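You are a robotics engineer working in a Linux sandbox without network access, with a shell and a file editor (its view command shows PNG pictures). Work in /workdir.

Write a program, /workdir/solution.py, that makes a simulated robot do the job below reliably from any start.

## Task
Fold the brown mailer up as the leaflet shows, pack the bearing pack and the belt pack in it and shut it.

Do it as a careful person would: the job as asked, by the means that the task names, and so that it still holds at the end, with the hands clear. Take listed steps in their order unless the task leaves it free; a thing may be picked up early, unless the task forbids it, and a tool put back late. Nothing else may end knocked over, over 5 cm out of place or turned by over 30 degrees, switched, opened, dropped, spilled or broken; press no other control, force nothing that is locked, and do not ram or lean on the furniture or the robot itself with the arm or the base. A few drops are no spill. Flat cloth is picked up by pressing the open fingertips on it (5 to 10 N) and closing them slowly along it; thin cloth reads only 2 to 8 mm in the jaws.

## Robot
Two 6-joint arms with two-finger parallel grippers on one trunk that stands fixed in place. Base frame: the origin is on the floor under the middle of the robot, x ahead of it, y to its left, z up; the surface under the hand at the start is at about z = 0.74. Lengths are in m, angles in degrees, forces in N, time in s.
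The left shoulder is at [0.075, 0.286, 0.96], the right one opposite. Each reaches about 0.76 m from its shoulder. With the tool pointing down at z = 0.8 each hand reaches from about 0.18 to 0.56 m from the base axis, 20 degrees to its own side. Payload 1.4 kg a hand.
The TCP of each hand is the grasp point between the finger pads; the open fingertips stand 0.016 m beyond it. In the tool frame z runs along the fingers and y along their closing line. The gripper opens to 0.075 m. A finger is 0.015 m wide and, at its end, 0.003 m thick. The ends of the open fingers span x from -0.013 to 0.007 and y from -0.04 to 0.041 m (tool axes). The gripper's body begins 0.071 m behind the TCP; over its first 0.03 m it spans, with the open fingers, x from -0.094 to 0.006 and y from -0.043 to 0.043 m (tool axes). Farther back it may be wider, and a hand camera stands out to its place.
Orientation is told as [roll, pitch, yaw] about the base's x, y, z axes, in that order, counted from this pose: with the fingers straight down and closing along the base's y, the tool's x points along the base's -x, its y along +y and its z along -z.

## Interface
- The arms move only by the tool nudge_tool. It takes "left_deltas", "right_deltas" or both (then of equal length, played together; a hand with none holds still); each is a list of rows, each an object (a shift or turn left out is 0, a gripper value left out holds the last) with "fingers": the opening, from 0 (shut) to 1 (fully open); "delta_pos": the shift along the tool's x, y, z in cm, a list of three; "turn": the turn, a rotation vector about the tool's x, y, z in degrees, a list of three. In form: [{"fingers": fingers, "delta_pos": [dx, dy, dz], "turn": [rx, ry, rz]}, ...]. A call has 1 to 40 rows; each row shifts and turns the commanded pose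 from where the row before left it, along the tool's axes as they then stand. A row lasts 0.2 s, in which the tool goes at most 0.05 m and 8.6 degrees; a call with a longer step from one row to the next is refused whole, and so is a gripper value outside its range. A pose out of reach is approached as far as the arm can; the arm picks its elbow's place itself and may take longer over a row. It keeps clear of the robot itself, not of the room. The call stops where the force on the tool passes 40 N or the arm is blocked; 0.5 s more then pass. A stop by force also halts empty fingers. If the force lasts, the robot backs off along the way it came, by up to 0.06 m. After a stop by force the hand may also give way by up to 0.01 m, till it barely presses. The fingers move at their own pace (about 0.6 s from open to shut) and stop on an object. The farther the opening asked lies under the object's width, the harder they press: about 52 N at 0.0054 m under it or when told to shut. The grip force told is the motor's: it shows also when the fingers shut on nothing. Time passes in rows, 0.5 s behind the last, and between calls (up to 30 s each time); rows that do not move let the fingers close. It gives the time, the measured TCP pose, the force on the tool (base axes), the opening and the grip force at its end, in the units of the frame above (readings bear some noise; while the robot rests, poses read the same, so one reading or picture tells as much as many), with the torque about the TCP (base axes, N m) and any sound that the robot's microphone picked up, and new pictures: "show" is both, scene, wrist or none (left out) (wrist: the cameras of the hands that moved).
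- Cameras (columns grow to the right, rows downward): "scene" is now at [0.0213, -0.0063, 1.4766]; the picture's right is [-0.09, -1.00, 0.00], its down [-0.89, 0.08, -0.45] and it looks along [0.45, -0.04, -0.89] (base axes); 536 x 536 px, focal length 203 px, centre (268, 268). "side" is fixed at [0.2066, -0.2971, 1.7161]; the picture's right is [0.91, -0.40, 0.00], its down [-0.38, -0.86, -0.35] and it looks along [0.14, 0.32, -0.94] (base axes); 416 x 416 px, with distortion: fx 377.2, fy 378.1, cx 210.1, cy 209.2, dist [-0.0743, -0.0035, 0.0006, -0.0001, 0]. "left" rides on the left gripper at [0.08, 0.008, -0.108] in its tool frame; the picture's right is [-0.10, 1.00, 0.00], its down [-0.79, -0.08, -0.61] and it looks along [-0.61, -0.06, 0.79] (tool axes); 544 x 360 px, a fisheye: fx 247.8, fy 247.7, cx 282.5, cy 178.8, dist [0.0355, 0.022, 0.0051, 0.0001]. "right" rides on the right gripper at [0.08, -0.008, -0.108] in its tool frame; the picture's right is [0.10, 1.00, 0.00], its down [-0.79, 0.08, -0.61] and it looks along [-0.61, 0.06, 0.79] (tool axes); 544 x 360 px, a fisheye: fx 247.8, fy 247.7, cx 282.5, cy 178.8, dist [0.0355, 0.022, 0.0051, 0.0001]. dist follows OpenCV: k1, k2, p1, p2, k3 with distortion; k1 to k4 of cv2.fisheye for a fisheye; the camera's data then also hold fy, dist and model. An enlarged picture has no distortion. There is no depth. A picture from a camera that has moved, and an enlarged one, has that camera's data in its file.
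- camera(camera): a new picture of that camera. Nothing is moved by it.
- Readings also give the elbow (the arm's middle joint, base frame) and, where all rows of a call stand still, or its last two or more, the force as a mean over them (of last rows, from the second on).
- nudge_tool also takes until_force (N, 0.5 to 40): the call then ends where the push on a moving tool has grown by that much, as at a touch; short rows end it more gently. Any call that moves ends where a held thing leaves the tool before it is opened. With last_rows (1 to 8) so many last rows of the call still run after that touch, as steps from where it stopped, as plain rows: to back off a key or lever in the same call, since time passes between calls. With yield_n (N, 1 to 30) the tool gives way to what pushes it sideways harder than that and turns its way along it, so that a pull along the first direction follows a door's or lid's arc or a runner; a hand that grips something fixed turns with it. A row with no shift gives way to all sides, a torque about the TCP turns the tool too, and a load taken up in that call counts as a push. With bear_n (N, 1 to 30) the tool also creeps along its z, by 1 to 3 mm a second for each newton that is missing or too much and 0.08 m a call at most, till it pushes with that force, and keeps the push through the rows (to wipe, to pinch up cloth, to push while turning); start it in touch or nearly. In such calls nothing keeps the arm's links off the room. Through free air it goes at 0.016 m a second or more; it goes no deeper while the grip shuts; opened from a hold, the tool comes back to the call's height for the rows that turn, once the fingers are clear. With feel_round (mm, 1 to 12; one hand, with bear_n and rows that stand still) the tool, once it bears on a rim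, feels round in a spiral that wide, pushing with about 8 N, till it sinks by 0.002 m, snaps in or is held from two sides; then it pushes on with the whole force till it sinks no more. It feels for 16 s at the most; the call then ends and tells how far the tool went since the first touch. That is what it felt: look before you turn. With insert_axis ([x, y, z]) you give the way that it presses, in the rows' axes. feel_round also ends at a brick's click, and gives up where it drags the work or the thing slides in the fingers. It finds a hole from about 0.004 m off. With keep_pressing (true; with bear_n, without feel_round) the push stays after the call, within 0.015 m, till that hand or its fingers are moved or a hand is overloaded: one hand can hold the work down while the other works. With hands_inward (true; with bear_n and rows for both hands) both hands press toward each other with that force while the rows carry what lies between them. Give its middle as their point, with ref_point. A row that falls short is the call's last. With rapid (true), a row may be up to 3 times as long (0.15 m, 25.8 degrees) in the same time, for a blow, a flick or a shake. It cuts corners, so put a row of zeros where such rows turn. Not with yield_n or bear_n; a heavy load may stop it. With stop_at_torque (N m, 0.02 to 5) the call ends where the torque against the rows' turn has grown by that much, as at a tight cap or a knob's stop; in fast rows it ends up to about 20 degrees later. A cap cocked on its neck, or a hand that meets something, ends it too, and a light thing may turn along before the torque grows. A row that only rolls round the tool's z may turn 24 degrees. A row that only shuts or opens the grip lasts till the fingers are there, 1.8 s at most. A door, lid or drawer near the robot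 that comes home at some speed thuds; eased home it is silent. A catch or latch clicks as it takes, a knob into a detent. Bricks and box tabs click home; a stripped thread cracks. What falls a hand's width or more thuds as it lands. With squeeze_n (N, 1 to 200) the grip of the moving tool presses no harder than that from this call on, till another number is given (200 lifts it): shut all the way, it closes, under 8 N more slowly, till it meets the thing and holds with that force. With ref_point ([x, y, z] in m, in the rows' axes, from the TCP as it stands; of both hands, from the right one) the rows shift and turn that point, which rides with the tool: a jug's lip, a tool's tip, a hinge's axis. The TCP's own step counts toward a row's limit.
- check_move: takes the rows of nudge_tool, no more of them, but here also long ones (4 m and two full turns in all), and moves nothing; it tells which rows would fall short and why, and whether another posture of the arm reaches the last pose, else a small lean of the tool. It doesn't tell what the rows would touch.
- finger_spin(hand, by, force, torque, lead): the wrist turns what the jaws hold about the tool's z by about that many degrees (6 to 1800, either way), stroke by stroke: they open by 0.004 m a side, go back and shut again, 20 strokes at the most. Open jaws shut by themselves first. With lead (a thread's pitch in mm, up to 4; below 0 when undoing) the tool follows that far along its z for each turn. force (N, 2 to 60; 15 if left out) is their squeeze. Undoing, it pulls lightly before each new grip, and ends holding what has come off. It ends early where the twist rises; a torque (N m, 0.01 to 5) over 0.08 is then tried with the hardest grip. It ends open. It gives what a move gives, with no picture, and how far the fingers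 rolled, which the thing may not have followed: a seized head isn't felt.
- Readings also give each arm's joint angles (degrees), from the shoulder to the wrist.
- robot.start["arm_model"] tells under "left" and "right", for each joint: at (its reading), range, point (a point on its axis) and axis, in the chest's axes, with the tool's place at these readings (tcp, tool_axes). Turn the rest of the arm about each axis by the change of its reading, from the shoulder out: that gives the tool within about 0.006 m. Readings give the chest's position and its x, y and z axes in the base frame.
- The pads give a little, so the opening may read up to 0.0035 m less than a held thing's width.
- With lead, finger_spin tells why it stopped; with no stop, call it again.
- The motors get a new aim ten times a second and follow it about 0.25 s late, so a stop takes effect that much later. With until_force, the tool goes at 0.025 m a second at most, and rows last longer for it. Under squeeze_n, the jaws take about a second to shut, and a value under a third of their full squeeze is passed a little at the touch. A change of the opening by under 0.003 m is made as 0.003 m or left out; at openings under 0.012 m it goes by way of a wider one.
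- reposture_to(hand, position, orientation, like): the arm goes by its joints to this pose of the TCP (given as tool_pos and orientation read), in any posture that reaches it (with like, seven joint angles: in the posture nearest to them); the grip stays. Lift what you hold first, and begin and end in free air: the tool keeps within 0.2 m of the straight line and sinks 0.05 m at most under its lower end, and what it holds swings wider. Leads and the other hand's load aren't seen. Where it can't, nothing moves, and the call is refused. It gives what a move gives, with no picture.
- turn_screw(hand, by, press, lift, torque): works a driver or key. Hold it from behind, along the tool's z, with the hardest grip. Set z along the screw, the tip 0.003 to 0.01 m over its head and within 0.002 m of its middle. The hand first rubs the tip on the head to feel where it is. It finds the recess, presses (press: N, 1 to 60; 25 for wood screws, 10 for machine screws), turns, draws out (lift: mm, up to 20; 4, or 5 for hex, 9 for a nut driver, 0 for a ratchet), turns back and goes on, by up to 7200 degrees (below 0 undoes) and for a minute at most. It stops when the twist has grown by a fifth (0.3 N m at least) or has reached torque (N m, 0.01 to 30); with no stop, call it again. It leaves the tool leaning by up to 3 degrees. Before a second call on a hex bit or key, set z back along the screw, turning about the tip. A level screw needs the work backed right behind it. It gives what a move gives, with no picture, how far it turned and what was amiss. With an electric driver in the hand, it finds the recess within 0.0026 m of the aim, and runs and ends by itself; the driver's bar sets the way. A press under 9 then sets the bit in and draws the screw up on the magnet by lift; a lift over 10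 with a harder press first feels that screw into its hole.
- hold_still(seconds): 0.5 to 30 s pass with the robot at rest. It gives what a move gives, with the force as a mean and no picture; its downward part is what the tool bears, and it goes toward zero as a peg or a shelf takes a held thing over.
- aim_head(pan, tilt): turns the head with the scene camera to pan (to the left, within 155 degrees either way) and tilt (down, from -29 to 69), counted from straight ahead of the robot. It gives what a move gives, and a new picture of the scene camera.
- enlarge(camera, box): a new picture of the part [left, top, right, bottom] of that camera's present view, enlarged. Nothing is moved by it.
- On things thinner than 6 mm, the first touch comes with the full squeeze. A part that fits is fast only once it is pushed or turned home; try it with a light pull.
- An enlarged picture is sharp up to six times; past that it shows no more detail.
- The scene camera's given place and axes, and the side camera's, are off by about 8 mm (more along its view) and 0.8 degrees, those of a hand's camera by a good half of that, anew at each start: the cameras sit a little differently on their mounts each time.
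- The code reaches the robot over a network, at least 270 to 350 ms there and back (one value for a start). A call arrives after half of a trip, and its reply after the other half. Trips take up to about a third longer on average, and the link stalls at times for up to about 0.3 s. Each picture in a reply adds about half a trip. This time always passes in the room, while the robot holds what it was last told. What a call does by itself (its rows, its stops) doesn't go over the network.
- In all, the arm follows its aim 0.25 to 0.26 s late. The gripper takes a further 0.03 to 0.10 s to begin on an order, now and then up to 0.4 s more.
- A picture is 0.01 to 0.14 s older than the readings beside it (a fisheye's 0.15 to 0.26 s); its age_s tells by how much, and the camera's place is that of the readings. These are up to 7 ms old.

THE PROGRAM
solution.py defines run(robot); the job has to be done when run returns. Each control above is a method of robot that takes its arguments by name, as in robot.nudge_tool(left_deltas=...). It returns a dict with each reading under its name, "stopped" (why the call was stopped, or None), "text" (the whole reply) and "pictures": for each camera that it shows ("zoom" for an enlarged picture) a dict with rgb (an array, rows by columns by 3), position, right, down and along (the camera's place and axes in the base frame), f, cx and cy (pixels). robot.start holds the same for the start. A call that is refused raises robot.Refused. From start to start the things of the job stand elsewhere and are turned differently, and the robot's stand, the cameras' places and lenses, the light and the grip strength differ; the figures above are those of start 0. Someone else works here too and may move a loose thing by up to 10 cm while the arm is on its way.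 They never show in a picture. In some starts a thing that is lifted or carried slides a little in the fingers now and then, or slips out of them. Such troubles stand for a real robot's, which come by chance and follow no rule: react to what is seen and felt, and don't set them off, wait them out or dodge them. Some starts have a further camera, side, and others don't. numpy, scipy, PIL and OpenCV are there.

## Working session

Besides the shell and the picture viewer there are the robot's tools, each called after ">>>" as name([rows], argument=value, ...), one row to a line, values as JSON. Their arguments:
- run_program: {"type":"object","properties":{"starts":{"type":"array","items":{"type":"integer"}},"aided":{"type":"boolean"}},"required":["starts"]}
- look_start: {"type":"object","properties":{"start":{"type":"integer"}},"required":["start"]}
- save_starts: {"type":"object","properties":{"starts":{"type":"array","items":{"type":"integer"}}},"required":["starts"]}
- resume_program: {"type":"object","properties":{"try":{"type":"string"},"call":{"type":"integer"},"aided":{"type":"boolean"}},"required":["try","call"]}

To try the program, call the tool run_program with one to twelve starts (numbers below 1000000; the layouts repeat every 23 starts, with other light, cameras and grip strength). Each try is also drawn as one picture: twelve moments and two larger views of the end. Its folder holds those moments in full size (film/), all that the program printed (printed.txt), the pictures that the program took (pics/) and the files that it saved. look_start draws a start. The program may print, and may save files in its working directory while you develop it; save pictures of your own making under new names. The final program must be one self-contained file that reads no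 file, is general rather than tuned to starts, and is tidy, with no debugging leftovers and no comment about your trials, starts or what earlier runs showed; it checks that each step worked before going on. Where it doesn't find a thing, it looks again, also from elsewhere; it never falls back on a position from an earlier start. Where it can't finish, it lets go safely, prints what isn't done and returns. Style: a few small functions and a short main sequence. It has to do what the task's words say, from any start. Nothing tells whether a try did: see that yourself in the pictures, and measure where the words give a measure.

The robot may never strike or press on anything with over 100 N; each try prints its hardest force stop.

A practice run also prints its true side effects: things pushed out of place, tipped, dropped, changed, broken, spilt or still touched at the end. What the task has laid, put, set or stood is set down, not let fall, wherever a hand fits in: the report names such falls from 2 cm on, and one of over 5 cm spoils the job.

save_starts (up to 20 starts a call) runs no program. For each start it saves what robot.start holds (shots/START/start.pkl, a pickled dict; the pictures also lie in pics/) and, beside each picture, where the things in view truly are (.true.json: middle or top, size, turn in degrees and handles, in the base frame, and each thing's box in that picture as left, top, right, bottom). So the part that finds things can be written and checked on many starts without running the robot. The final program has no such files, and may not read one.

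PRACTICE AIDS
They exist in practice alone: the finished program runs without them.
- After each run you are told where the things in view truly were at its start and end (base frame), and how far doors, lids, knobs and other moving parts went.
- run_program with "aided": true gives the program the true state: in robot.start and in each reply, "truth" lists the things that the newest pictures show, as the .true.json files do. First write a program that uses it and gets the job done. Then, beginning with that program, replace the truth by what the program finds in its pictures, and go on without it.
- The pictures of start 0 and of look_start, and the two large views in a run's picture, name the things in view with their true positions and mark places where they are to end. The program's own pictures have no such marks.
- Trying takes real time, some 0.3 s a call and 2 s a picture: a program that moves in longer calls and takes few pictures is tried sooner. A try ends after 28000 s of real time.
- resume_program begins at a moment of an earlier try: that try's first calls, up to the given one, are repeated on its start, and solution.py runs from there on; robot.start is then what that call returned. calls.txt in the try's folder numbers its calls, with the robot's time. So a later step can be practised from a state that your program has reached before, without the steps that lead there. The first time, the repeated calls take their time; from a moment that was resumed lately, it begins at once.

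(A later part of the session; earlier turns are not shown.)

```bash
cd /workdir && cat src/10_base.py src/40_cell.py
```

```text
"""Folds the brown mailer as its leaflet shows, packs the two packs and shuts the lid.

Lengths are in mm, angles in degrees, forces in N.  The box frame has its origin on the table under the
middle of the box's floor, X to the box's right, Y toward its lid and Z up.  A side is +1 (right) or -1 (left).
"""
import copy
import re
from collections import namedtuple

import cv2
import numpy as np
from scipy.ndimage import map_coordinates
from scipy.optimize import least_squares
from scipy.spatial.transform import Rotation

X, Y, Z = np.eye(3)
RIGHT, LEFT = 1, -1
SIDES = (RIGHT, LEFT)


class Failed(Exception):
    """A step that could not be done."""


def vec(*values):
    return np.array(values, float)


def unit(v):
    return v / np.maximum(np.linalg.norm(v, axis=-1, keepdims=True), 1e-9)


def dot(a, b):
    return (a * b).sum(-1)


def spin(rotation_vector):
    return cv2.Rodrigues(np.radians(np.asarray(rotation_vector, float)))[0]


def spin_of(matrix):
    return Rotation.from_matrix(matrix).as_rotvec(degrees=True)


def sin(angle):
    return np.sin(np.radians(angle))


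def cos(angle):
    return np.cos(np.radians(angle))


def bearing(x, y):
    return np.degrees(np.arctan2(y, x))


def wrap(angle):
    return (angle + 180) % 360 - 180


# ---------------------------------------------------------------- the mailer

CARD = 3.0
Panel = namedtuple('Panel', 'parent hinge axis outline')


def blank_panels():
    """The die line.  A panel is named by its kind, and by its side too if it comes in a pair."""
    def whole(half):
        return np.array(half + [(-x, y) for x, y in half[::-1]], float)

    def strip(x0, y0, x1, y1):
        return [(x0, -y0), (x1, -y1), (x1, y1), (x0, y0)]

    ear = [(85, 54.5), (129.5, 55), (133.4, 58.5), (133, 90.6), (110, 106.5), (85, 107.5)]
    wing = [(77, 113), (82, 113), (89, 116), (103, 126), (115.5, 140), (125.8, 156), (125.7, 188.5), (77, 205.7)]
    inner = [(153.1, 49.5), (208, 46.5), (208, 37), (210.6, 35.5), (210.6, 18.5), (208, 17)]
    panels = {
        'floor': Panel(None, 0 * X, X, whole([(88.2, -52.5), (88.2, 52.5)])),
        'front': Panel('floor', -52.5 * Y, -X, whole([(85, -52.5), (85, -110), (10.5, -110), (7.5, -102.5), (1, -99.5)])),
        'back': Panel('floor', 52.5 * Y, X, whole([(85, 52.5), (85, 110.5)])),
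        'lid': Panel('back', 110.5 * Y, X, whole([(77, 110.5), (77, 212.2)])),
        'tuck': Panel('lid', 212.2 * Y, X, whole([(72.5, 212.2), (72.5, 243), (70, 253), (62, 262), (52, 264.5)]))}
    for side in SIDES:
        for kind, parent, hinge, outline in (
                ('front ear', 'front', 85, [(x, -y) for x, y in ear]),
                ('back ear', 'back', 85, ear),
                ('wing', 'lid', 77, wing),
                ('outer', 'floor', 88.2, strip(88.2, 53.5, 146.3, 53.5)),
                ('rim', ('outer', side), 146.3, strip(146.3, 49.5, 153.1, 49.5)),
                ('inner', ('rim', side), 153.1, inner + [(x, -y) for x, y in inner[::-1]])):
            panels[kind, side] = Panel(parent, side * hinge * X, -side * Y, np.array(outline) * (side, 1.0))
    return panels


def border(outline, spacing=4):
    """Points along an outline and the outward normal at each."""
    turning = np.sign(cv2.contourArea(outline.astype('float32'), True))
    points, normals = [], []
    for a, b in zip(outline, np.roll(outline, -1, 0)):
        count = int(np.linalg.norm(b - a) / spacing)
        points += [[*(a + (b - a) * (i + 0.5) / count), 0] for i in range(count)]
        normals += [turning * unit(vec(b[1] - a[1], a[0] - b[0], 0))] * count
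    return np.array(points), np.array(normals)


def stencil(outline):
    mask = np.zeros((1200, 1200), 'uint8')
    return cv2.fillPoly(mask, [np.round(outline * 2 + 600).astype('int32')], 1).astype(bool)


def within(name, points):
    """Which points of the die line's plane lie on a panel."""
    u, v = np.clip(points[:, :2] * 2 + 600.5, 0, 1199).astype(int).T
    return STENCILS[name][v, u]


PANELS = blank_panels()
BORDERS = {name: border(panel.outline) for name, panel in PANELS.items()}
STENCILS = {name: stencil(panel.outline) for name, panel in PANELS.items()}
IS_CUT = np.concatenate([~np.any([within(other, points + 0.9 * normals) for other in PANELS if other != name], 0)
                         for name, (points, normals) in BORDERS.items()])
LATCHED = {'front ear': 90, 'back ear': 90, 'outer': 90, 'rim': 81, 'inner': 99}
MIDDLE = vec(0, 45, 0)          # the flat blank's centre of mass


class Box:
    """Where the mailer lies, the direction of its Y, and how far each crease is folded."""

    def __init__(self, origin, heading, folds=None):
        self.origin, self.heading, self.folds = np.array(origin, float), heading, dict(folds or {})
        self.axes = spin((heading - 90) * Z)

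    def point(self, local):
        return self.origin + np.asarray(local) @ self.axes.T

    def local(self, point):
        return (np.asarray(point) - self.origin) @ self.axes

    def changed(self, shift=(0, 0, 0), folds=None):
        """A copy, shifted by x, y and a turn, with some folds replaced."""
        return Box(self.origin + (*shift[:2], 0), self.heading + shift[2], {**self.folds, **(folds or {})})

    def is_latched(self, name):
        """Whether a panel is part of a side wall whose tabs are in their slots."""
        return name[0] in LATCHED and self.folds.get(('inner', name[1])) == LATCHED['inner']

    def frames(self):
        """For each panel, the map from the die line to its mid-plane in the base frame."""
        frames = {None: (self.axes, self.origin + CARD / 2 * Z)}
        for name, panel in PANELS.items():
            axes, origin = frames[panel.parent]
            fold = spin(panel.axis * self.folds.get(name, 0))
            frames[name] = axes @ fold, origin + axes @ (panel.hinge - fold @ panel.hinge)
        del frames[None]
        return frames

    def edges(self):
        """Points on all panels' borders, their outward normals and their panels' normals."""
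        parts = [(BORDERS[name][0] @ axes.T + origin, BORDERS[name][1] @ axes.T, np.tile(axes[:, 2], (len(BORDERS[name][0]), 1)))
                 for name, (axes, origin) in self.frames().items()]
        return [np.vstack(part) for part in zip(*parts)]

    def middle(self):
        """About where the centre of mass lies, in the box frame."""
        return MIDDLE * (1 + 2 * cos(self.folds.get('back', 0))) / 3

    def first_hit(self, eye, points):
        """At what share of the way from the eye to each point the card is met (inf for never)."""
        nearest = np.full(len(points), np.inf)
        for name, (axes, origin) in self.frames().items():
            start, rays = (eye - origin) @ axes, (points - eye) @ axes
            share = -start[2] / (rays[:, 2] + 1e-9)
            nearest = np.where(within(name, start + rays * share[:, None]) & (share > 0), np.minimum(nearest, share), nearest)
        return nearest


# ---------------------------------------------------------------- the robot

OPEN, SHUT = 75, 0


class Cell:
    """The robot, and what is known of the table and the mailer."""

    def __init__(self, robot):
        self.robot, self.reading = robot, robot.start
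        self.arms = {side: Arm(side) for side in SIDES}
        self.head, self.head_errors = View(robot.start['pictures']['scene']), np.zeros((2, 3))
        self.box = self.table = None
        self.sightings, self.sounds, self.packs = [], [], {}
        self.note(robot.start)

    def note(self, reading):
        self.reading = reading
        self.sounds += re.findall('heard: (.*)', reading['text'])
        for arm in self.arms.values():
            arm.read(reading)

    def play(self, steps, settle=1, **options):
        """Runs the steps of one or both arms.  Card that gives way in the fingers stops a call; the rest then follows."""
        done, count = 0, max(map(len, steps.values())) + settle
        while done < count:
            plans = {self.arms[side]: self.arms[side].rows((part + part[-1:] * count)[done:min(count, done + 40)]) for side, part in steps.items()}
            self.note(self.robot.nudge_tool(**{arm.name + '_deltas': [row for row, _ in plan] for arm, plan in plans.items()}, **options))
            stopped = self.reading['stopped'] or ''
            gave_way = re.search(r'row (\d+).*left the tool', stopped)
            if not gave_way and (stopped or 'short' in self.reading['text']):
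                self.withdraw()
                raise Failed(f'a move was cut short: {stopped or "out of reach"}')
            ran = int(gave_way[1]) if gave_way else min(40, count - done)
            for arm, plan in plans.items():
                arm.command, arm.aim, arm.going, arm.turning_point = plan[ran - 1][1]
            for side, arm in self.arms.items() if gave_way else ():
                tip, axes = arm.as_read
                arm.command, steps = (tip - TIP * axes[:, 2], axes), {side: [arm.aim], **steps}
            done += ran

    def check_reach(self, side, ways):
        if min(self.arms[side].margin(way) for way in ways) < 0:
            raise Failed(f'the {self.arms[side].name} hand cannot reach its work')

    def move(self, side, *ways, pace=25, braced=False, **options):
        """Moves a hand along straight lines.  If braced, the other hand pushes back as hard as this one pushes."""
        self.check_reach(side, ways)
        steps = {side: self.arms[side].steps(ways, pace)}
        if braced:
            steps[-side] = [self.arms[-side].aim._replace(force=step.force * (-1, -1, 0)) for step in steps[side]]
        self.play(steps, **options)

    def fly(self, goals):
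        """Moves hands through free air, each by its ways in turn."""
        steps, starts = {}, {}
        for side, ways in goals.items():
            self.check_reach(side, ways)
            arm, steps[side] = copy.copy(self.arms[side]), []
            for way in ways:
                steps[side] += arm.glide(way)
                arm.aim = way
            starts[side] = arm.solve(steps[side][-3:][0]) if len(steps[side]) > 2 else arm.joints
        self.play(steps, settle=2)
        for side, start in starts.items():
            self.arms[side].learn_lag(self.arms[side].joints - start)

    def parking(self, side):
        return Way(vec(225, -300 * side, 930), POINTING_DOWN)

    def park(self, *sides):
        self.fly({side: [self.parking(side)] for side in sides})

    def repose(self, side):
        """Sends a hand to its parking pose by its joints, which also makes its command known."""
        arm, way = self.arms[side], self.parking(side)
        like = list(arm.solve(way))
        self.note(self.robot.reposture_to(hand=arm.name, position=list((way.tip + TIP * Z) / 1000), orientation=[0, 0, 0],
                                          like=like[:2] + [0] + like[2:]))
        arm.command, arm.aim = (way.tip + TIP * Z, way.tool), Way(*arm.pose())
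        arm.going, arm.turning_point = np.zeros(6), arm.joints

    def withdraw(self):
        """Lets go, draws both hands back along their fingers and parks them, wherever they were stopped."""
        for side, arm in self.arms.items():
            if arm.pose()[0][2] < 900:
                holding = 1 < arm.opening < 60 and self.reading[arm.name + '_grasp_force'] > 4
                rows = [{'fingers': min(arm.opening + 45, OPEN) / OPEN}] * 4 * holding + [{'delta_pos': [0, 0, -2.5]}] * 7
                self.note(self.robot.nudge_tool(**{arm.name + '_deltas': rows}))
        for side in SIDES:
            self.repose(side)

    def look(self, point, radius):
        """An enlarged picture from the head, of a ball round the point."""
        self.head.correct(self.head_errors)
        centre, half = self.head.project(point), radius * self.head.lens['f'] / ((point - self.head.eye) @ self.head.axes[:, 2])
        corners = np.clip(np.r_[centre - half, centre + half], 0, 2 * self.head.lens['cx'])
        return View(self.robot.enlarge(camera='scene', box=[int(c) for c in corners])['pictures']['zoom']).correct(self.head_errors)

    def overview(self):
        return View(self.robot.camera(camera='scene')['pictures']['scene']).correct(self.head_errors)

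    def track(self, *creases):
        """Looks where the mailer is now and how far the named creases are folded; searches for it if it was moved."""
        for attempt in range(3):
            guess = search_mailer(self.overview(), self.box, 60)[1] if attempt else self.box
            found = fit_mailer(self.look(guess.point((0, 30, 20)), 260), guess, creases)
            if found:
                self.box = found
                return
        raise Failed('the mailer is not where, or not folded as, it should be')

    def look_from_hand(self, side):
        arm = self.arms[side]
        return View(self.robot.camera(camera=arm.name)['pictures'][arm.name], arm).correct(arm.errors)


def placed(frame, side, way):
    """A way given in a box's frame for the right hand, in the base frame; mirrored if it is for the left."""
    mirror = frame.axes * (side, 1, 1)
    return Way(frame.origin + mirror @ way.tip, mirror @ way.tool * (1, side, 1), mirror @ way.force, way.grip)


class Rehearsal:
    """Stands in for a hand and only notes the ways that it is sent."""

    def __init__(self, side):
        self.side, self.ways = side, []

    def note(self, ways):
        for way in ways:
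            self.ways.append(way._replace(grip=self.ways[-1].grip) if way.grip is None and self.ways else way)

    def fly(self, *ways):
        self.note(ways)

    def move(self, *ways, **manner):
        self.note(ways)

    def park(self):
        pass

    def look(self, *kinds):
        pass

    def fold(self, kind):
        return {'back': 83, 'lid': 10}.get(kind, 0)

    def heard(self, sound):
        return True

    def assume(self, folds):
        pass

    def press(self, point, axes, force, grip):
        """Comes down on a point and presses on it."""
        self.fly(Way(point + 40 * Z, axes, grip=grip))
        self.move(Way(point + 10 * Z, axes), Way(point, axes), Way(point, axes), Way(point, axes, -force * Z), pace=12)

    def back_off(self, distance=70):
        tip, axes, *_ = self.ways[-1]
        self.move(Way(tip, axes), Way(tip - distance * axes[:, 2], axes))

    def leave(self, distance=70):
        self.back_off(distance)
        self.park()


class Hand(Rehearsal):
    """A hand at work.  Its ways are written as for the right hand, in the mailer's frame or another."""

    def __init__(self, cell, side, frame=None):
        super().__init__(side)
        self.cell, self.arm, self.frame, self.sounds_before = cell, cell.arms[side], frame or cell.box, len(cell.sounds)

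    def placed(self, ways):
        self.note(ways)
        return [placed(self.frame, self.side, way) for way in ways]

    def fly(self, *ways):
        self.cell.fly({self.side: self.placed(ways)})

    def move(self, *ways, **manner):
        self.cell.move(self.side, *self.placed(ways), **manner)

    def park(self):
        self.cell.park(self.side)

    def look(self, *kinds):
        """Sets the frame anew where the mailer is seen now.  The named creases on this hand's side may have changed."""
        self.cell.track(*map(self.crease, kinds))
        self.frame = self.cell.box

    def crease(self, kind):
        return kind if kind in PANELS else (kind, self.side)

    def fold(self, kind):
        return self.frame.folds.get(self.crease(kind), 0)

    def assume(self, folds):
        """Notes how some creases on this hand's side must stand now."""
        self.cell.box = self.cell.box.changed(folds={self.crease(kind): angle for kind, angle in folds.items()})

    def heard(self, sound):
        """Whether a sound was heard since this hand began its work."""
        return any(sound in text for text in self.cell.sounds[self.sounds_before:])

    def miss(self):
        """How far the fingertips are from where they were sent."""
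        return (self.arm.pose()[0] - self.arm.aim.tip) @ self.frame.axes * (self.side, 1, 1)
```

```bash
cd /workdir && cat src/20_arm.py src/60_fold.py
```

```text
# ---------------------------------------------------------------- the arms

LIMITS = vec([-148, 173], [-88, 118], [2, 175], [-88, 88], [2, 178], [-118, 118])
UPPER_ARM, FOREARM, FOREARM_BEND, WRIST, HAND, HAND_OFFSET, TIP = 264, 252.3, 13.76, 74, 182.3, 44, 16
MOTOR_GIVE = np.degrees(0.001 / vec(60, 60, 50, 10, 10, 10))    # degrees per N mm; this shows in the readings
WRIST_GIVE = vec(0, 0, 0, 0.0012, 0.0012, 0.0012)               # degrees per N mm; this does not
FRICTION_LAG = vec(0.28, 0.3, 0.28, 0.7, 0.75, 0.75)            # by which an unloaded joint trails its command
LOAD_FRICTION = 0.12
WEIGHTS = vec(0, 26, 20, 9.8, 9.8, 9.8)                         # what each joint carries, reckoned at the hand
BACKLASH = 0.1
TRUNK_FRONT = 170
POINTING_DOWN = np.diag([-1.0, 1.0, -1.0])
NO_FORCE = np.zeros(3)
Way = namedtuple('Way', 'tip tool force grip', defaults=(NO_FORCE, None))


def tool(sail=0, back=0, out=0):
    """The right hand's axes in the box frame.  The fingers' slanted edge (the sail) first points along Y;
    the hand then leans back toward -Y and out toward X, and the whole is turned about Z by `sail`."""
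    return spin(sail * Z) @ spin(out * Y) @ spin(back * X) @ spin(90 * Z) @ POINTING_DOWN


class Arm:
    """Kinematics of one arm, with its errors of build, and the pose that it was last told."""

    def __init__(self, side):
        self.side, self.name = side, 'right' if side == RIGHT else 'left'
        self.shoulder = vec(60, -300 * side, 960)
        self.errors = np.zeros((6, 3))      # six joint zeros, base shift and turn, camera shift and turn
        self.friction, self.going = FRICTION_LAG.copy(), np.zeros(6)
        self.as_read = self.joints = self.opening = self.command = self.aim = self.turning_point = None

    def forward(self, q):
        """The fingertips' nominal place, the tool's axes, and the joints' levers for a force at a point."""
        out = vec(cos(q[0]), self.side * sin(q[0]), 0)
        across, pitch = np.cross(Z, out), q[1] + q[2] + q[3]

        def link(angle):
            return sin(angle) * out + cos(angle) * Z

        upper = self.shoulder + 20 * out
        elbow = upper + UPPER_ARM * link(q[1])
        fore = elbow + FOREARM * link(q[1] + q[2] - FOREARM_BEND)
        wrist = fore + WRIST * link(pitch)
        yaw_axis = self.side * link(pitch + 90)
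        axes = spin(yaw_axis * (q[4] - 90)) @ np.c_[link(pitch + 90), across, link(pitch)]
        axes = axes @ spin(self.side * q[5] * Z)
        tip = wrist + HAND * axes[:, 2] + HAND_OFFSET * axes[:, 0]
        joint_axes = [self.side * Z, across, across, across, yaw_axis, self.side * axes[:, 2]]
        return tip, axes, lambda point: np.cross(joint_axes, point - np.array([self.shoulder, upper, elbow, fore, wrist, wrist]))

    def inverse(self, tip, axes):
        """The joint angles for a pose, or for an array of poses."""
        tool_x, tool_y, tool_z = np.moveaxis(axes, -1, 0)
        wrist = tip - HAND * tool_z - HAND_OFFSET * tool_x - self.shoulder
        out = unit(wrist * (1, 1, 0))
        pitch = bearing(tool_z[..., 2], dot(tool_z, out)) % 360
        yaw = np.degrees(np.arcsin(np.clip(dot(tool_z, np.cross(Z, out)), -1, 1)))
        unrolled = cos(pitch)[..., None] * out - sin(pitch)[..., None] * Z
        roll = bearing(dot(unrolled, tool_x), -dot(unrolled, tool_y))
        r, z = dot(wrist, out) - 20 - WRIST * sin(pitch), wrist[..., 2] - WRIST * cos(pitch)
        elbow = np.degrees(np.arccos(np.clip((r * r + z * z - UPPER_ARM ** 2 - FOREARM ** 2) / (2 * UPPER_ARM * FOREARM), -1, 1)))
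        lift = bearing(z, r) - bearing(UPPER_ARM + FOREARM * cos(elbow), FOREARM * sin(elbow))
        elbow += FOREARM_BEND
        return np.stack([self.side * bearing(out[..., 0], out[..., 1]), lift, elbow, pitch - lift - elbow,
                         90 - self.side * yaw, self.side * roll], -1)

    def torques(self, q, force=NO_FORCE):
        """The joints' torques from the arm's weight, and for a push of the fingertips."""
        tip, axes, levers = self.forward(q)
        return -WEIGHTS * levers(tip - axes @ vec(35, 0, 140))[:, 2], levers(tip) @ force

    def sag(self, q):
        return WRIST_GIVE * self.torques(q)[0]

    def lag(self, q, force=NO_FORCE):
        weight, push = self.torques(q, force)
        return self.friction + LOAD_FRICTION * MOTOR_GIVE * abs(weight - push)

    def pose(self, q=None, errors=None):
        """Where the fingertips and the tool truly are at these joint readings."""
        q, errors = self.joints if q is None else q, self.errors if errors is None else errors
        tip, axes, _ = self.forward(q + errors[:2].ravel() + self.sag(q))
        tilt = spin(errors[3])
        return self.shoulder + errors[2] + tilt @ (tip - self.shoulder), tilt @ axes

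    def solve(self, way):
        tilt = spin(-self.errors[3])
        q = self.inverse(self.shoulder + tilt @ (way.tip - self.shoulder - self.errors[2]), tilt @ way.tool)
        return q - self.errors[:2].ravel() - self.sag(q)

    def outline(self, way, q):
        """Outermost points of the hand, its camera and the wrist."""
        width = 37 + (self.opening if way.grip is None else way.grip) / 2
        points = [way.tip + way.tool @ vec(*point) for point in (
            (0, 0, 0), (-81, width, -86), (-81, -width, -86), (6, width, -86), (6, -width, -86), (100, 0, -128), (-HAND_OFFSET, 0, -HAND))]
        pitch = q[..., 1:4].sum(-1, keepdims=True)
        return np.array(points + [points[-1] - WRIST * (sin(pitch) * unit((points[-1] - self.shoulder) * (1, 1, 0)) + cos(pitch) * Z)])

    def margin(self, way):
        """What the arm has to spare at a pose: degrees to a joint's limit, or steps of 3 mm to its full stretch or the trunk."""
        q = self.inverse(way.tip, way.tool)
        x, _, z = np.moveaxis(self.outline(way, q), -1, 0)
        trunk = np.minimum(np.min(x[:-2] + 0.75 * np.maximum(z[:-2] - 860, 0), 0), np.min(x[-2:] + 0.4 * np.maximum(z[-2:] - 910, 0), 0))
        stretch = (UPPER_ARM + FOREARM) * (cos(6) - cos((q[..., 2] - FOREARM_BEND) / 2))
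        return np.min([np.minimum(q - LIMITS[:, 0], LIMITS[:, 1] - q).min(-1), stretch / 3, (trunk - TRUNK_FRONT) / 3], 0)

    def read(self, reading):
        axes = Rotation.from_euler('xyz', reading[self.name + '_orientation'], degrees=True).as_matrix() @ POINTING_DOWN
        self.as_read = 1000 * vec(*reading[self.name + '_tool_pos']) + TIP * axes[:, 2], axes
        self.joints = self.inverse(*self.as_read) - BACKLASH * self.going
        self.opening = 1000 * reading[self.name + '_opening']

    def steps(self, ways, pace):
        """The poses, one for each row, on straight lines through the ways."""
        steps, last = [], self.aim
        for way in ways:
            turn, swing = spin_of(last.tool.T @ way.tool), abs(self.inverse(*way[:2]) - self.inverse(*last[:2]))[:5].max()
            count = int(np.ceil(max(max(np.linalg.norm(way.tip - last.tip), 4.5 * swing) / pace, np.linalg.norm(turn) / 7,
                                    np.linalg.norm(way.force - last.force) / 4, 1)))
            steps += [Way(last.tip + (way.tip - last.tip) * share, last.tool @ spin(turn * share),
                          last.force + (way.force - last.force) * share, way.grip)
                      for share in np.arange(1, count + 1) / count]
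            last = way
        return steps

    def glide(self, way):
        """The poses, one for each row, on a straight line in joint space."""
        start, end = self.solve(self.aim), self.solve(way)
        poses = [self.pose(start + (end - start) * share) for share in np.linspace(0, 1, 9)]
        count = 1 + int(8 * max(max(np.linalg.norm(b[0] - a[0]) / 44, np.linalg.norm(spin_of(a[1].T @ b[1])) / 7.8)
                                for a, b in zip(poses, poses[1:])))
        return [Way(*self.pose(start + (end - start) * i / count), grip=way.grip) for i in range(1, count)] + [way]

    def rows(self, steps):
        """Rows for the steps, each with the state after it.  The command leads each joint by its friction
        and by what the soft joint gives under the step's force."""
        rows, (point, axes), going, turning_point = [], self.command, self.going, self.turning_point
        for step in steps:
            q = self.solve(step)
            moving = (abs(q - turning_point) > 0.3) | ((q - turning_point) * going > 0)
            going, turning_point = np.where(moving, np.sign(q - turning_point), going), np.where(moving, q, turning_point)
            told = q + going * self.lag(q, step.force) + (MOTOR_GIVE + WRIST_GIVE) * self.torques(q, step.force)[1]
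            tip, new_axes, _ = self.forward(np.clip(told, LIMITS[:, 0] + 1, LIMITS[:, 1] - 1))
            shift, turn = (tip - TIP * new_axes[:, 2] - point) @ axes, spin_of(axes.T @ new_axes)
            share = 1 / max(1, np.linalg.norm(shift) / 49, np.linalg.norm(turn) / 8.5)
            point, axes = point + axes @ shift * share, axes @ spin(turn * share)
            row = {'delta_pos': list(shift * share / 10), 'turn': list(turn * share)}
            rows.append((row if step.grip is None else {**row, 'fingers': step.grip / 75}, ((point, axes), step, going, turning_point)))
        return rows

    def learn_lag(self, travel):
        """After a move through free air, notes how far the joints that moved have stayed behind."""
        point, axes = self.command
        behind = self.inverse(point + TIP * axes[:, 2], axes) - self.joints
        self.friction += 0.3 * np.clip(behind * self.going - self.lag(self.joints), -0.5, 0.5) * (travel * self.going > 1.5)


# ---------------------------------------------------------------- folding

HOLD = 15


def swung(hinge, outward, radius, angle, offset=0):
    """A point of a panel that lay along `outward` from its hinge and has risen by the angle, `offset` off its inner face."""
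    return hinge + radius * (cos(angle) * outward + sin(angle) * Z) + offset * (cos(angle) * Z - sin(angle) * outward)


def with_pad(point, axes, outward, force=NO_FORCE, grip=OPEN):
    """The way that puts the pad of the open hand's outer finger at a point."""
    return Way(point - grip / 2 * axes[:, 1] * np.sign(axes[:, 1] @ outward), axes, force, grip)


def lift_edge(hand, hinge, outward, radius, axes, top):
    """Catches a flat panel's edge on a finger pad and leads it up along its arc.  The pad keeps pressing toward the hinge."""
    def on_edge(angle, push, lift):
        return with_pad(swung(hinge, outward, radius, angle), axes, outward, swung(0, outward, -push, angle, lift), 40)

    hand.press(with_pad(hinge + (radius + 9) * outward, axes, outward, grip=40).tip, axes, 3, 40)
    hand.move(*[on_edge(0, push, lift) for push, lift in ((1.5, -3), (3, -3), (4.5, -3), (5, -2), (5, -1), (5, 0))],
              *[on_edge(angle, 5, min(0.9, angle / 14)) for angle in np.r_[1:14:2, 15:top + 1:3]],
              on_edge(0.8 * top, 0, 0), on_edge(0.6 * top, 0, 0), on_edge(0.5 * top, -1, 0))


def crease_lid(hand, holder, sail=90):
    """Bends the lid up a little by the tuck flap's edge, so that a finger fits under it."""
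    holder.press(vec(0, 88, 5), tool(90, 35, -10), HOLD, SHUT)
    lift_edge(hand, vec(10, 110.5, 1.5), Y, 154, tool(sail, 15, 8 * sin(sail)), 42)
    hand.leave()
    holder.leave()


def under_tuck(angle, out=0):
    return with_pad(swung(vec(50 + out, 52.5, 1.5), Y, 186, angle), spin(max(angle - 20, 0) / 2 * X) @ tool(0, 20, 65), X)


def raise_back_wall(hand, holder):
    holder.press(vec(0, 10, 5), tool(90, 35), HOLD, 60)
    hand.fly(under_tuck(12, 70))
    hand.move(under_tuck(2.5, 50), under_tuck(2.5))
    hand.move(*[under_tuck(angle) for angle in (*range(8, 87, 6), *range(80, 31, -6))], under_tuck(32, 70))
    hand.park()
    holder.leave()


BEFORE_FRONT_WALL = [Way(vec(20, -124, height), tool(90, 35, -22), grip=SHUT) for height in (90, 14)]


def behind_front_wall(angle, force=0):
    return Way(swung(vec(20, -52.5, 1.5), -Y, 44, angle, np.interp(angle, (20, 60), (-8, -4))),
               tool(90, 35, np.interp(angle, (25, 90), (-42, -34))), swung(0, -Y, 0, angle, force), SHUT)


def lift_front_wall(hand, holder):
    """Rocks the blank onto its half raised back wall, gets a finger under the front wall and bends it up."""
    def straddling(rock, force):
        return Way(vec(25, 52.5, 3) + spin(rock * X) @ vec(0, -12, 7), spin((10 + rock) * X) @ tool(90, 25), -force * Z, OPEN)

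    hand.fly(*BEFORE_FRONT_WALL)
    holder.press(*straddling(0, 0)[:2], 2, OPEN)
    holder.move(straddling(-22, 2))
    hand.move(behind_front_wall(22), pace=15)
    holder.move(straddling(0, 4), straddling(5, 8), straddling(5, HOLD))
    hand.move(*[behind_front_wall(angle, 3) for angle in range(24, 70, 5)],
              *[behind_front_wall(angle) for angle in (55, 45, 35, 25)], *BEFORE_FRONT_WALL[::-1])
    hand.park()
    holder.leave()


def fold_front_wall(hand, holder, start=25, over=162):
    holder.press(vec(-14, 30, 5), tool(90, 35), HOLD, SHUT)
    hand.fly(*BEFORE_FRONT_WALL)
    hand.move(behind_front_wall(start),
              *[behind_front_wall(angle, np.interp(angle, (start, start + 20, 135, over), (0, 3, 4.5, 11))) for angle in np.linspace(start, over, 22)])
    hand.move(*[behind_front_wall(angle) for angle in np.linspace(over, 70, 7)])
    hand.leave()
    holder.leave()


def behind_lid(angle, out=0, force=0):
    """The shut fingers behind the lid, sliding down onto the back wall as that comes over."""
    reach, gap = np.interp(angle, (80, 120, 131), (172, 100, 38)), np.interp(angle, (30, 100), (16, 5))
    crease = swung(vec(55 + out, 52.5, 1.5), Y, min(reach, 58), angle)
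    return Way(swung(crease, Y, max(reach - 58, 0), angle + 18 * (reach > 58), -gap),
               tool(0, np.interp(angle, (10, 60, 120), (30, 15, 5)), np.interp(angle, (130, 150), (45, 22))),
               swung(0, Y, -min(force / 3, 0.4 + force / 5) * (angle > 80), angle, force), SHUT)


def behind_back_wall(angle, out=0):
    return Way(swung(vec(55 + out, 52.5, 1.5 + out / 3), Y, 42, angle, -6), tool(0, np.interp(angle, (100, 140), (-9, 5)) + out / 6, np.interp(angle, (130, 150), (45, 22))), grip=SHUT)


def fold_back_wall(hand, holder, start=10):
    holder.press(vec(165, 0, 5), tool(90, 38), HOLD, 60)
    hand.fly(behind_lid(start, 110))
    hand.move(behind_lid(start), *[behind_lid(angle, 0, np.interp(angle, (20, 50, 80, 120, 132, 158), (0, 0.9, 1, 2.2, 4, 22)))
                                   for angle in (*np.linspace(start, 120, 20), *range(123, 160, 3), 159, 159)])
    hand.move(*[behind_back_wall(angle) for angle in np.linspace(158, 55, 14)], behind_back_wall(55, 110))
    hand.park()
    holder.leave()
```

```bash
cd /workdir && cat src/62_sides.py src/65_lid.py src/80_jobs.py src/47_plan.py src/70_packs.py
```

```text
def on_front_wall(hand, shift=(0, 0, 0), grip=None, force=0):
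    angle = max(hand.fold('front'), 85)
    return Way(swung(vec(38, -52.5, 1.5), -Y, 33, angle) + shift, tool(90, 38, angle - 88), -force * Z, grip)


def hold_front_wall(holder, force=10):
    holder.fly(on_front_wall(holder, (12, -8, 60), 48))
    holder.move(on_front_wall(holder, -3 * Y), on_front_wall(holder), on_front_wall(holder, grip=SHUT))
    holder.move(on_front_wall(holder, force=force))


def release_front_wall(holder):
    holder.move(on_front_wall(holder), on_front_wall(holder, grip=36), on_front_wall(holder, (12, -8, 60)))
    holder.park()


def push_ear(hand, end, start, over, axes_at):
    """Sweeps the shut fingers round the hinge of the front (-1) or the back (+1) ear."""
    def behind(angle, radius=36, out=0, force=0):
        wall = 85 if end < 0 else 80
        up, inward = swung(0, end * Y, 1, wall), swung(0, end * Y, 0, wall, 1)
        along, push = cos(angle) * X + sin(angle) * inward, cos(angle) * inward - sin(angle) * X
        return Way(vec(85 + out, end * 52.5, 1.5 + out / 3) + 22 * up + radius * along - 4 * push, axes_at(angle), force * push, SHUT)

    rest = 0.6 * over - 25
    hand.fly(behind(start, 52, 75))
    hand.move(behind(start, 52, 30), behind(start, 52),
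              *[behind(angle, force=np.interp(angle, (20, 80), (0, 1.2))) for angle in np.linspace(start + 10, over, 18)])
    hand.move(*[behind(angle) for angle in np.linspace(over, rest, 7)], behind(rest, out=75))


def fold_ears(hand, holder):
    hold_front_wall(holder)
    hand.look('back')
    push_ear(hand, 1, -72, 100, lambda angle: tool(0, np.interp(angle, (-20, 80), (0, 32)), 45))
    push_ear(hand, 1, 15, 155, lambda angle: tool(90, np.interp(angle, (60, 130), (36, 27)), -32))
    push_ear(hand, -1, -65, 155, lambda angle: tool(90, 35, np.interp(angle, (100, 140), (-15, -3))))
    hand.park()
    release_front_wall(holder)


def straighten_back_wall(hand):
    """The back wall sags at the least jolt; a light push sets it up again."""
    hand.fly(behind_back_wall(50, 110))
    hand.move(*[behind_back_wall(angle) for angle in (50, 70, 85, 95, 102, 102, 90, 75, 60)], behind_back_wall(60, 110))


def pushing(point, out, grip=SHUT, force=NO_FORCE):
    """The pad that lies toward the box's middle at a point."""
    return with_pad(point, tool(0, np.interp(point[0], (130, 185), (35, 15)), out), -X, force, grip)


def under_side_flap(angle, force=0):
    return pushing(swung(vec(88.2, -10, 1.5), X, np.interp(angle, (40, 90), (96, 84)), angle, -3), np.interp(angle, (40, 90), (45, 25)), SHUT, swung(0, X, 0, angle, force))


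def over_side_flap(angle):
    return pushing(swung(vec(88, -10, 60), X, np.interp(angle, (90, 180), (26, 46)), angle, -3), np.interp(angle, (90, 150), (25, 12)),
                   np.interp(angle, (90, 135), (SHUT, OPEN)), swung(0, X, 0, angle, np.interp(angle, (90, 110), (1.5, 3))))


ABOVE_SIDE_FLAP = pushing(vec(225, -10, 115), 45)


def lift_side_flap(hand, holder):
    """The holder lifts the mailer, so that a finger gets under the flap and can bend it up."""
    hold_front_wall(holder, 0)
    hand.look()
    hand.fly(pushing(vec(245, -20, 40), 45))
    holder.move(on_front_wall(holder, 32 * Z))
    hand.move(pushing(vec(228, -20, 7), 45), pushing(vec(188, -20, 7), 45), under_side_flap(15))
    holder.move(*[on_front_wall(holder, force=force) for force in (0, 0, 10)], pace=12)
    hand.move(*[under_side_flap(angle, 1) for angle in range(20, 81, 10)], *[under_side_flap(angle) for angle in range(70, 19, -10)],
              pushing(vec(245, -20, 40), 45), ABOVE_SIDE_FLAP)
    hand.park()
    release_front_wall(holder)


def pinch_side_wall(hand):
    """Holds the rolled wall ever more tightly and strokes it down, till its tabs click."""
    def astride(height, grip, force=0):
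        return Way(vec(min(90 - grip / 2, 85), -4, height), tool(0, 35), -force * Z, grip)

    hand.move(astride(27, 30))
    for grip in (13, 11.5, 10, 8.5, 7):
        hand.move(astride(31, 22), astride(32, grip), astride(32, grip))
        hand.move(astride(28, grip, 4), astride(10, grip, 8), astride(10, grip, 8), pace=5)
        hand.move(astride(14, grip), astride(14, 26))
        if hand.heard('click'):
            hand.assume(LATCHED)
            break
    hand.move(astride(20, 36), astride(105, 36))


def roll_side_wall(hand, holder):
    """Leads the side flap up and over the ears, and pinches it together."""
    hold_front_wall(holder)
    hand.look()
    if hand.fold('back') < 84:
        straighten_back_wall(hand)
    hand.fly(ABOVE_SIDE_FLAP)
    hand.move(pushing(vec(225, -10, 20), 45), under_side_flap(10),
              *[under_side_flap(angle, np.interp(angle, (20, 70), (0, 1))) for angle in range(20, 81, 10)],
              *[over_side_flap(angle) for angle in range(90, 196, 7)],
              pushing(vec(45, -10, 44), 10, 58, -2 * Z), pushing(vec(48, -10, 38), 8, 48, -Z), pushing(vec(54, -10, 30), 5, 39), braced=True)
    pinch_side_wall(hand)
    hand.park()
    release_front_wall(holder)


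# ---------------------------------------------------------------- the lid

LID_LENGTH = 101.7
FROM_THE_SIDE = tool(-90, -65)


def lid_lean(hand):
    """How far the lid leans forward from upright."""
    return hand.fold('back') + hand.fold('lid') - 90


def at_lid(hand, way, lean=None):
    """A way that is given from the hinge of an upright lid, for the lid as it leans."""
    turn = spin((lid_lean(hand) if lean is None else lean) * X)
    return Way(swung(vec(0, 52.5, 1.5), Y, 58, hand.fold('back')) + turn @ way.tip, turn @ way.tool, turn @ way.force, way.grip)


def astride_lid(hand, reach, grip):
    return at_lid(hand, Way(vec(reach, 0, 60), FROM_THE_SIDE, grip=grip))


def hold_lid(hand):
    """Pinches the lid from the side.  A wing that stands up is pressed flat on it."""
    hand.fly(astride_lid(hand, 190, 60))
    hand.move(astride_lid(hand, 52, 60), astride_lid(hand, 52, SHUT))


def release_lid(hand):
    hand.move(astride_lid(hand, 52, 60), astride_lid(hand, 190, 60))
    hand.park()


def fold_tuck(hand, holder, over=150):
    def behind(angle, force=0, out=0):
        along, push = cos(angle) * Z - sin(angle) * Y, -sin(angle) * Z - cos(angle) * Y
        return at_lid(hand, Way(vec(35 + out, 0, LID_LENGTH) + 36 * along - 4 * push,
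                                tool(90, 58, np.interp(angle, (0, 90, 150), (0, -10, -30))), force * push, SHUT))

    hold_lid(holder)
    hand.fly(behind(-35, 0, 130))
    hand.move(behind(-35), *[behind(angle, np.interp(angle, (0, 30), (0, 2.5))) for angle in np.linspace(-35, over, 20)], braced=True)
    hand.move(*[behind(angle) for angle in np.linspace(over, 45, 8)], behind(45, 0, 130), braced=True)
    hand.park()
    release_lid(holder)


def fold_wing(hand, holder):
    """Sweeps the wing round with the near finger, till the two fingers can pinch it flat on the lid."""
    def behind(angle, force=0, out=0):
        along, push = cos(angle) * X - sin(angle) * Y, -sin(angle) * X - cos(angle) * Y
        return at_lid(hand, with_pad(vec(77 + out, 0, 60) + 32 * along - 4 * push, FROM_THE_SIDE, -Y, force * push, 60))

    hold_lid(holder)
    hand.fly(behind(-30, 0, 80))
    hand.move(behind(-30), *[behind(angle, np.interp(angle, (0, 30), (0, 1.8))) for angle in range(-20, 101, 10)],
              astride_lid(hand, 50, 60)._replace(force=-1.2 * X), astride_lid(hand, 52, SHUT), braced=True)
    release_lid(hand)
    release_lid(holder)


def shut_lid(hand, helper):
    """One fingertip leads the lid down while the other bends the tuck flap in, till that is past the front wall."""
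    def over_corner(lean, grip=38, clear=(0, 0, 0), force=0):
        axes = tool(90, 20, np.interp(lean, (0, 25, 68, 90), (5, 15, 15, 60)))
        return at_lid(hand, with_pad(vec(10, 2, 82) + clear, axes, Y, -force * Y, grip), lean)

    start = lid_lean(hand)
    hand.fly(over_corner(start, clear=(60, 10, 50)))
    hand.move(over_corner(start, clear=(0, 10, 40)), over_corner(start, clear=(0, 10, 0)), pace=15)
    hand.move(*[over_corner(lean, force=1) for lean in np.linspace(start, 68, 12)], pace=15)
    hand.move(over_corner(68, OPEN, force=1), *[over_corner(lean, OPEN, force=np.interp(lean, (68, 95), (1, 8))) for lean in np.linspace(68, 95, 6)], pace=15)
    hand.leave()
# ---------------------------------------------------------------- the job

Job = namedtuple('Job', 'name methods folds')


def either_hand(work, suits=None):
    return [Method(work, side, suits) for side in SIDES]


JOBS = [
    Job('crease the lid', either_hand(crease_lid), {'lid': 12}),
    Job('raise the back wall', either_hand(raise_back_wall), {'back': 22}),
    Job('lift the front wall', either_hand(lift_front_wall), {'front': 35}),
    Job('fold the front wall up', either_hand(fold_front_wall), {'front': 85}),
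    Job('fold the back wall up', either_hand(fold_back_wall), {'back': 85, 'lid': 4}),
    *[Job('fold two ears in', [Method(fold_ears, side)], {('front ear', side): 85, ('back ear', side): 85}) for side in SIDES],
    *[job for side in SIDES for job in (
        Job('lift a side flap', [Method(lift_side_flap, side)], {('outer', side): 30}),
        Job('roll a side wall in', [Method(roll_side_wall, side)], {('outer', side): 50, ('rim', side): 50, ('inner', side): 60}))],
    Job('fold the tuck flap', either_hand(fold_tuck), {'tuck': 85}),
    *[Job('fold a wing', [Method(fold_wing, side)], {('wing', side): 92}) for side in SIDES],
    Job('shut the lid', either_hand(shut_lid), {'lid': 90}),
]


# ---------------------------------------------------------------- choosing where to work

Method = namedtuple('Method', 'work side suits', defaults=(None,))
Frames = namedtuple('Frames', 'origin axes')
ENOUGH, AMPLE = 4, 8


def stacked(boxes):
    return Frames(np.array([box.origin for box in boxes]), np.array([box.axes for box in boxes]))


def frames_at(cell, places, turns):
    """Frames on the table at the places, with their X along the turns."""
    return Frames(np.c_[places.real, places.imag, np.full(len(places), cell.box.origin[2])],
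                  Rotation.from_rotvec(np.angle(turns)[:, None] * Z).as_matrix())


def frame_of(frames, index):
    return Box(frames.origin[index], bearing(*frames.axes[index, :2, 1]))


def rehearse(method):
    """The ways that a method sends the hand at work and its helper, but for those that are near others."""
    hands, chosen = (Rehearsal(method.side), Rehearsal(-method.side)), []
    method.work(*hands)
    for hand in hands:
        marks = np.array([way.tip + vec([0, 0, 0], [0, 0, -HAND], [100, 0, -128]) @ way.tool.T for way in hand.ways])
        apart = np.full(len(marks), np.inf)
        while apart.max(initial=0) > 35:
            chosen.append((hand.side, hand.ways[apart.argmax()]))
            apart = np.minimum(apart, np.linalg.norm(marks - marks[apart.argmax()], axis=2).max(1))
    return chosen


def comfort(cell, method, frames):
    """For each of some places of the mailer, how much the hands have to spare in a method, in degrees or 3 mm."""
    table = cell.table
    worst = method.suits(table, frames) if method.suits else np.full(len(frames.origin), 20.0)
    for side, way in rehearse(method):
        left = np.flatnonzero(worst > -10)
        arm, way = cell.arms[side], placed(Frames(frames.origin[left], frames.axes[left]), side, way)
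        points = arm.outline(way, arm.inverse(way.tip, way.tool))
        room = np.minimum(table.room(flat(points), points[..., 2] - cell.box.origin[2]).min(0), table.from_end(flat(points[-2:])).min(0) - 65)
        worst[left] = np.min([worst[left], arm.margin(way), room / 3], 0)
    return worst


def best_method(cell, methods):
    """The method that the hands can do best where the mailer lies now, and its comfort."""
    comforts = [comfort(cell, method, stacked([cell.box]))[0] for method in methods]
    return methods[np.argmax(comforts)], max(comforts)


def best_place(cell, jobs):
    """A place for the mailer that serves the first job and many of the next, and is not far to go.  Also tells how many."""
    table, box = cell.table, cell.box
    depth, along, turn = (part.ravel() for part in np.meshgrid(np.arange(5, 330, 10), np.arange(100, 800, 20), np.arange(-180, 180, 10)))
    origins, turns = (table.edge + depth + 1j * (table.end + along)) * table.inward, table.inward * np.exp(1j * np.radians(turn - 90))
    centres = origins + turns * flat(box.middle())
    free = (np.min([room_for(cell, centres + turns * point) for point in footprint(box)], 0) > 16) & (table.depth(centres) > 45)
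    frames, distance = frames_at(cell, origins[free], turns[free]), way_to_go(centres[free], turns[free], box)
    best, worst, left = (-np.inf, None, 0), np.full(free.sum(), 14.0), np.arange(free.sum())
    for count, job in enumerate(jobs, 1):
        some = Frames(frames.origin[left], frames.axes[left])
        worst[left] = np.minimum(worst[left], np.max([comfort(cell, method, some) for method in job.methods], 0))
        left = left[worst[left] > (ENOUGH if count == 1 else AMPLE - 1)]
        if not len(left):
            break
        scores = 150 * count + 40 * worst[left] - distance[left]
        index = left[scores.argmax()]
        best = max(best, (scores.max(), index, count))
    if not best[2]:
        raise Failed('there is no place on the table where both hands reach the mailer')
    return frame_of(frames, best[1]).changed(folds=box.folds), best[2]


def carry_toward(cell, goal):
    """Takes the mailer by its front wall and slides it toward the goal, as far as the better hand can."""
    shift = np.r_[(goal.origin - cell.box.origin)[:2], wrap(goal.heading - cell.box.heading)]
    frames = [cell.box.changed(share * shift) for share in np.linspace(0, 1, 13)]
    paths = {side: [placed(frame, side, on_front_wall(Hand(cell, side))) for frame in frames] for side in SIDES}
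    spare = {side: np.minimum.accumulate([cell.arms[side].margin(way) for way in paths[side]]) for side in SIDES}
    side = max(SIDES, key=lambda side: np.clip(spare[side], 0, AMPLE).sum())
    count = max(1, (spare[side] > 1).sum())
    hold_front_wall(Hand(cell, side), 0)
    cell.move(side, *paths[side][:count], pace=15)
    cell.box = frames[count - 1]
    release_front_wall(Hand(cell, side))
    cell.track()


def bring_within_reach(cell, jobs):
    """Moves the mailer, if need be, to where the first job can be done, and returns the method for it."""
    if best_method(cell, jobs[0].methods)[1] < ENOUGH:
        goal, count = best_place(cell, jobs)
        for stroke in range(20):
            least = np.minimum.accumulate([best_method(cell, job.methods)[1] for job in jobs[:count]])
            if least[-1] > ENOUGH + 1 or least[0] > ENOUGH and (stroke > 8 or way_to_go(*centre_and_turn(cell.box), goal) < 20):
                break
            (carry_toward if cell.box.folds.get('front', 0) > 60 else drag_toward)(cell, goal)
        else:
            raise Failed('the mailer could not be brought to its place')
    return best_method(cell, jobs[0].methods)[0]


# ---------------------------------------------------------------- the packs
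# A pack is gripped across its width, with the hand leaning along its length.

LEANS = (0, 20, 38)


def over_pack(lean, height, grip=None):
    return Way(vec(0, 0, height), tool(90, lean), grip=grip)


def reach_down(lean):
    return lambda hand, helper=None: hand.move(over_pack(lean, 70, OPEN), over_pack(lean, 8))


def grasp_frame(cell, name, side, lean):
    """The pack's frame, turned end for end if that suits the hand better, and the hand's comfort there."""
    frames = [cell.packs[name].changed((0, 0, turn)) for turn in (0, 180)]
    comforts = comfort(cell, Method(reach_down(lean), side), stacked(frames))
    return frames[comforts.argmax()], comforts.max()


def find_packs(cell, views, names):
    """Notes where those of the named packs lie that the views show.  Tells whether they showed all."""
    found = {name: next(filter(None, (sight_pack(view, PACKS[name], cell.box.origin[2]) for view in views)), None) for name in names}
    for name in filter(found.get, names):
        cell.packs[name] = found[name]
        cell.table.clear(flat(found[name].origin), 70)
    return all(found.values())


def check_hold(hand, name):
    if abs(hand.arm.opening - PACKS[name].width) > 7:
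        raise Failed(f'the {name} is not in the hand')


def pick_up(cell, name, side, lean):
    """Goes over the pack till the hand's camera shows it right below, and lifts it."""
    for _ in range(4):
        hand = Hand(cell, side, grasp_frame(cell, name, side, lean)[0])
        hand.fly(over_pack(lean, 70, OPEN))
        if not find_packs(cell, [cell.look_from_hand(side)], [name]):
            raise Failed(f'the {name} is not where it was')
        if np.linalg.norm(cell.packs[name].origin - hand.frame.origin) < 25:
            break
    hand = Hand(cell, side, grasp_frame(cell, name, side, lean)[0])
    hand.move(over_pack(lean, 35), over_pack(lean, 20), over_pack(lean, 3), over_pack(lean, 3), pace=12)
    hand.move(over_pack(lean, 3, SHUT), over_pack(lean, 3))
    check_hold(hand, name)
    hand.move(over_pack(lean, 40))


def set_down(hand, name, lean, height):
    """Carries the held pack over the origin of the hand's frame, at a height, and lowers it there."""
    hand.fly(over_pack(lean, height))
    check_hold(hand, name)
    hand.move(over_pack(lean, 15), over_pack(lean, 2), over_pack(lean, 2), pace=12)
    hand.move(over_pack(lean, 2, PACKS[name].width + 12), over_pack(lean, 2))
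    hand.move(over_pack(lean, 90))
    hand.cell.packs[name] = hand.frame


def put_aside(cell, name, route):
    """Moves a pack to a free spot as far as need be from the mailer's route."""
    places = flat(GRID[::5, ::5]).ravel()
    others = [abs(places - flat(pack.origin)) - 50 for other, pack in cell.packs.items() if other != name]
    places = places[(np.min([cell.table.room(places), *others], 0) > 50) & (cell.table.depth(places) > 45)]
    worth = np.minimum(abs(places[:, None] - route).min(1), 335) - 0.1 * abs(places - flat(cell.packs[name].origin))
    plans = []
    for side in SIDES:
        frames = frames_at(cell, places, side * (flat(cell.arms[side].shoulder) - places))
        for lean in LEANS:
            ease = np.minimum(comfort(cell, Method(reach_down(lean), side), frames), grasp_frame(cell, name, side, lean)[1])
            scores = np.where(ease > ENOUGH, worth + 4 * np.minimum(ease, 10) - lean / 2, -np.inf)
            plans.append((scores.max(), side, lean, frame_of(frames, scores.argmax())))
    score, side, lean, spot = max(plans, key=lambda plan: plan[0])
    if score > abs(flat(cell.packs[name].origin) - route).min() + 20:
        pick_up(cell, name, side, lean)
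        set_down(Hand(cell, side, spot), name, lean, 40)
        cell.park(side)


def make_room(cell, jobs):
    """Puts aside the packs that lie where the flat blank has to go."""
    trial, route = copy.copy(cell), [centre_and_turn(cell.box)[0]]
    trial.packs = {}
    while jobs:
        goal, count = best_place(trial, jobs)
        route.append(centre_and_turn(goal)[0])
        trial.box, jobs = goal.changed(folds={name: fold for job in jobs[:count] for name, fold in job.folds.items()}), jobs[count:]
    for name, pack in list(cell.packs.items()):
        if abs(flat(pack.origin) - np.array(route)).min() < 295:
            put_aside(cell, name, np.array(route))
```

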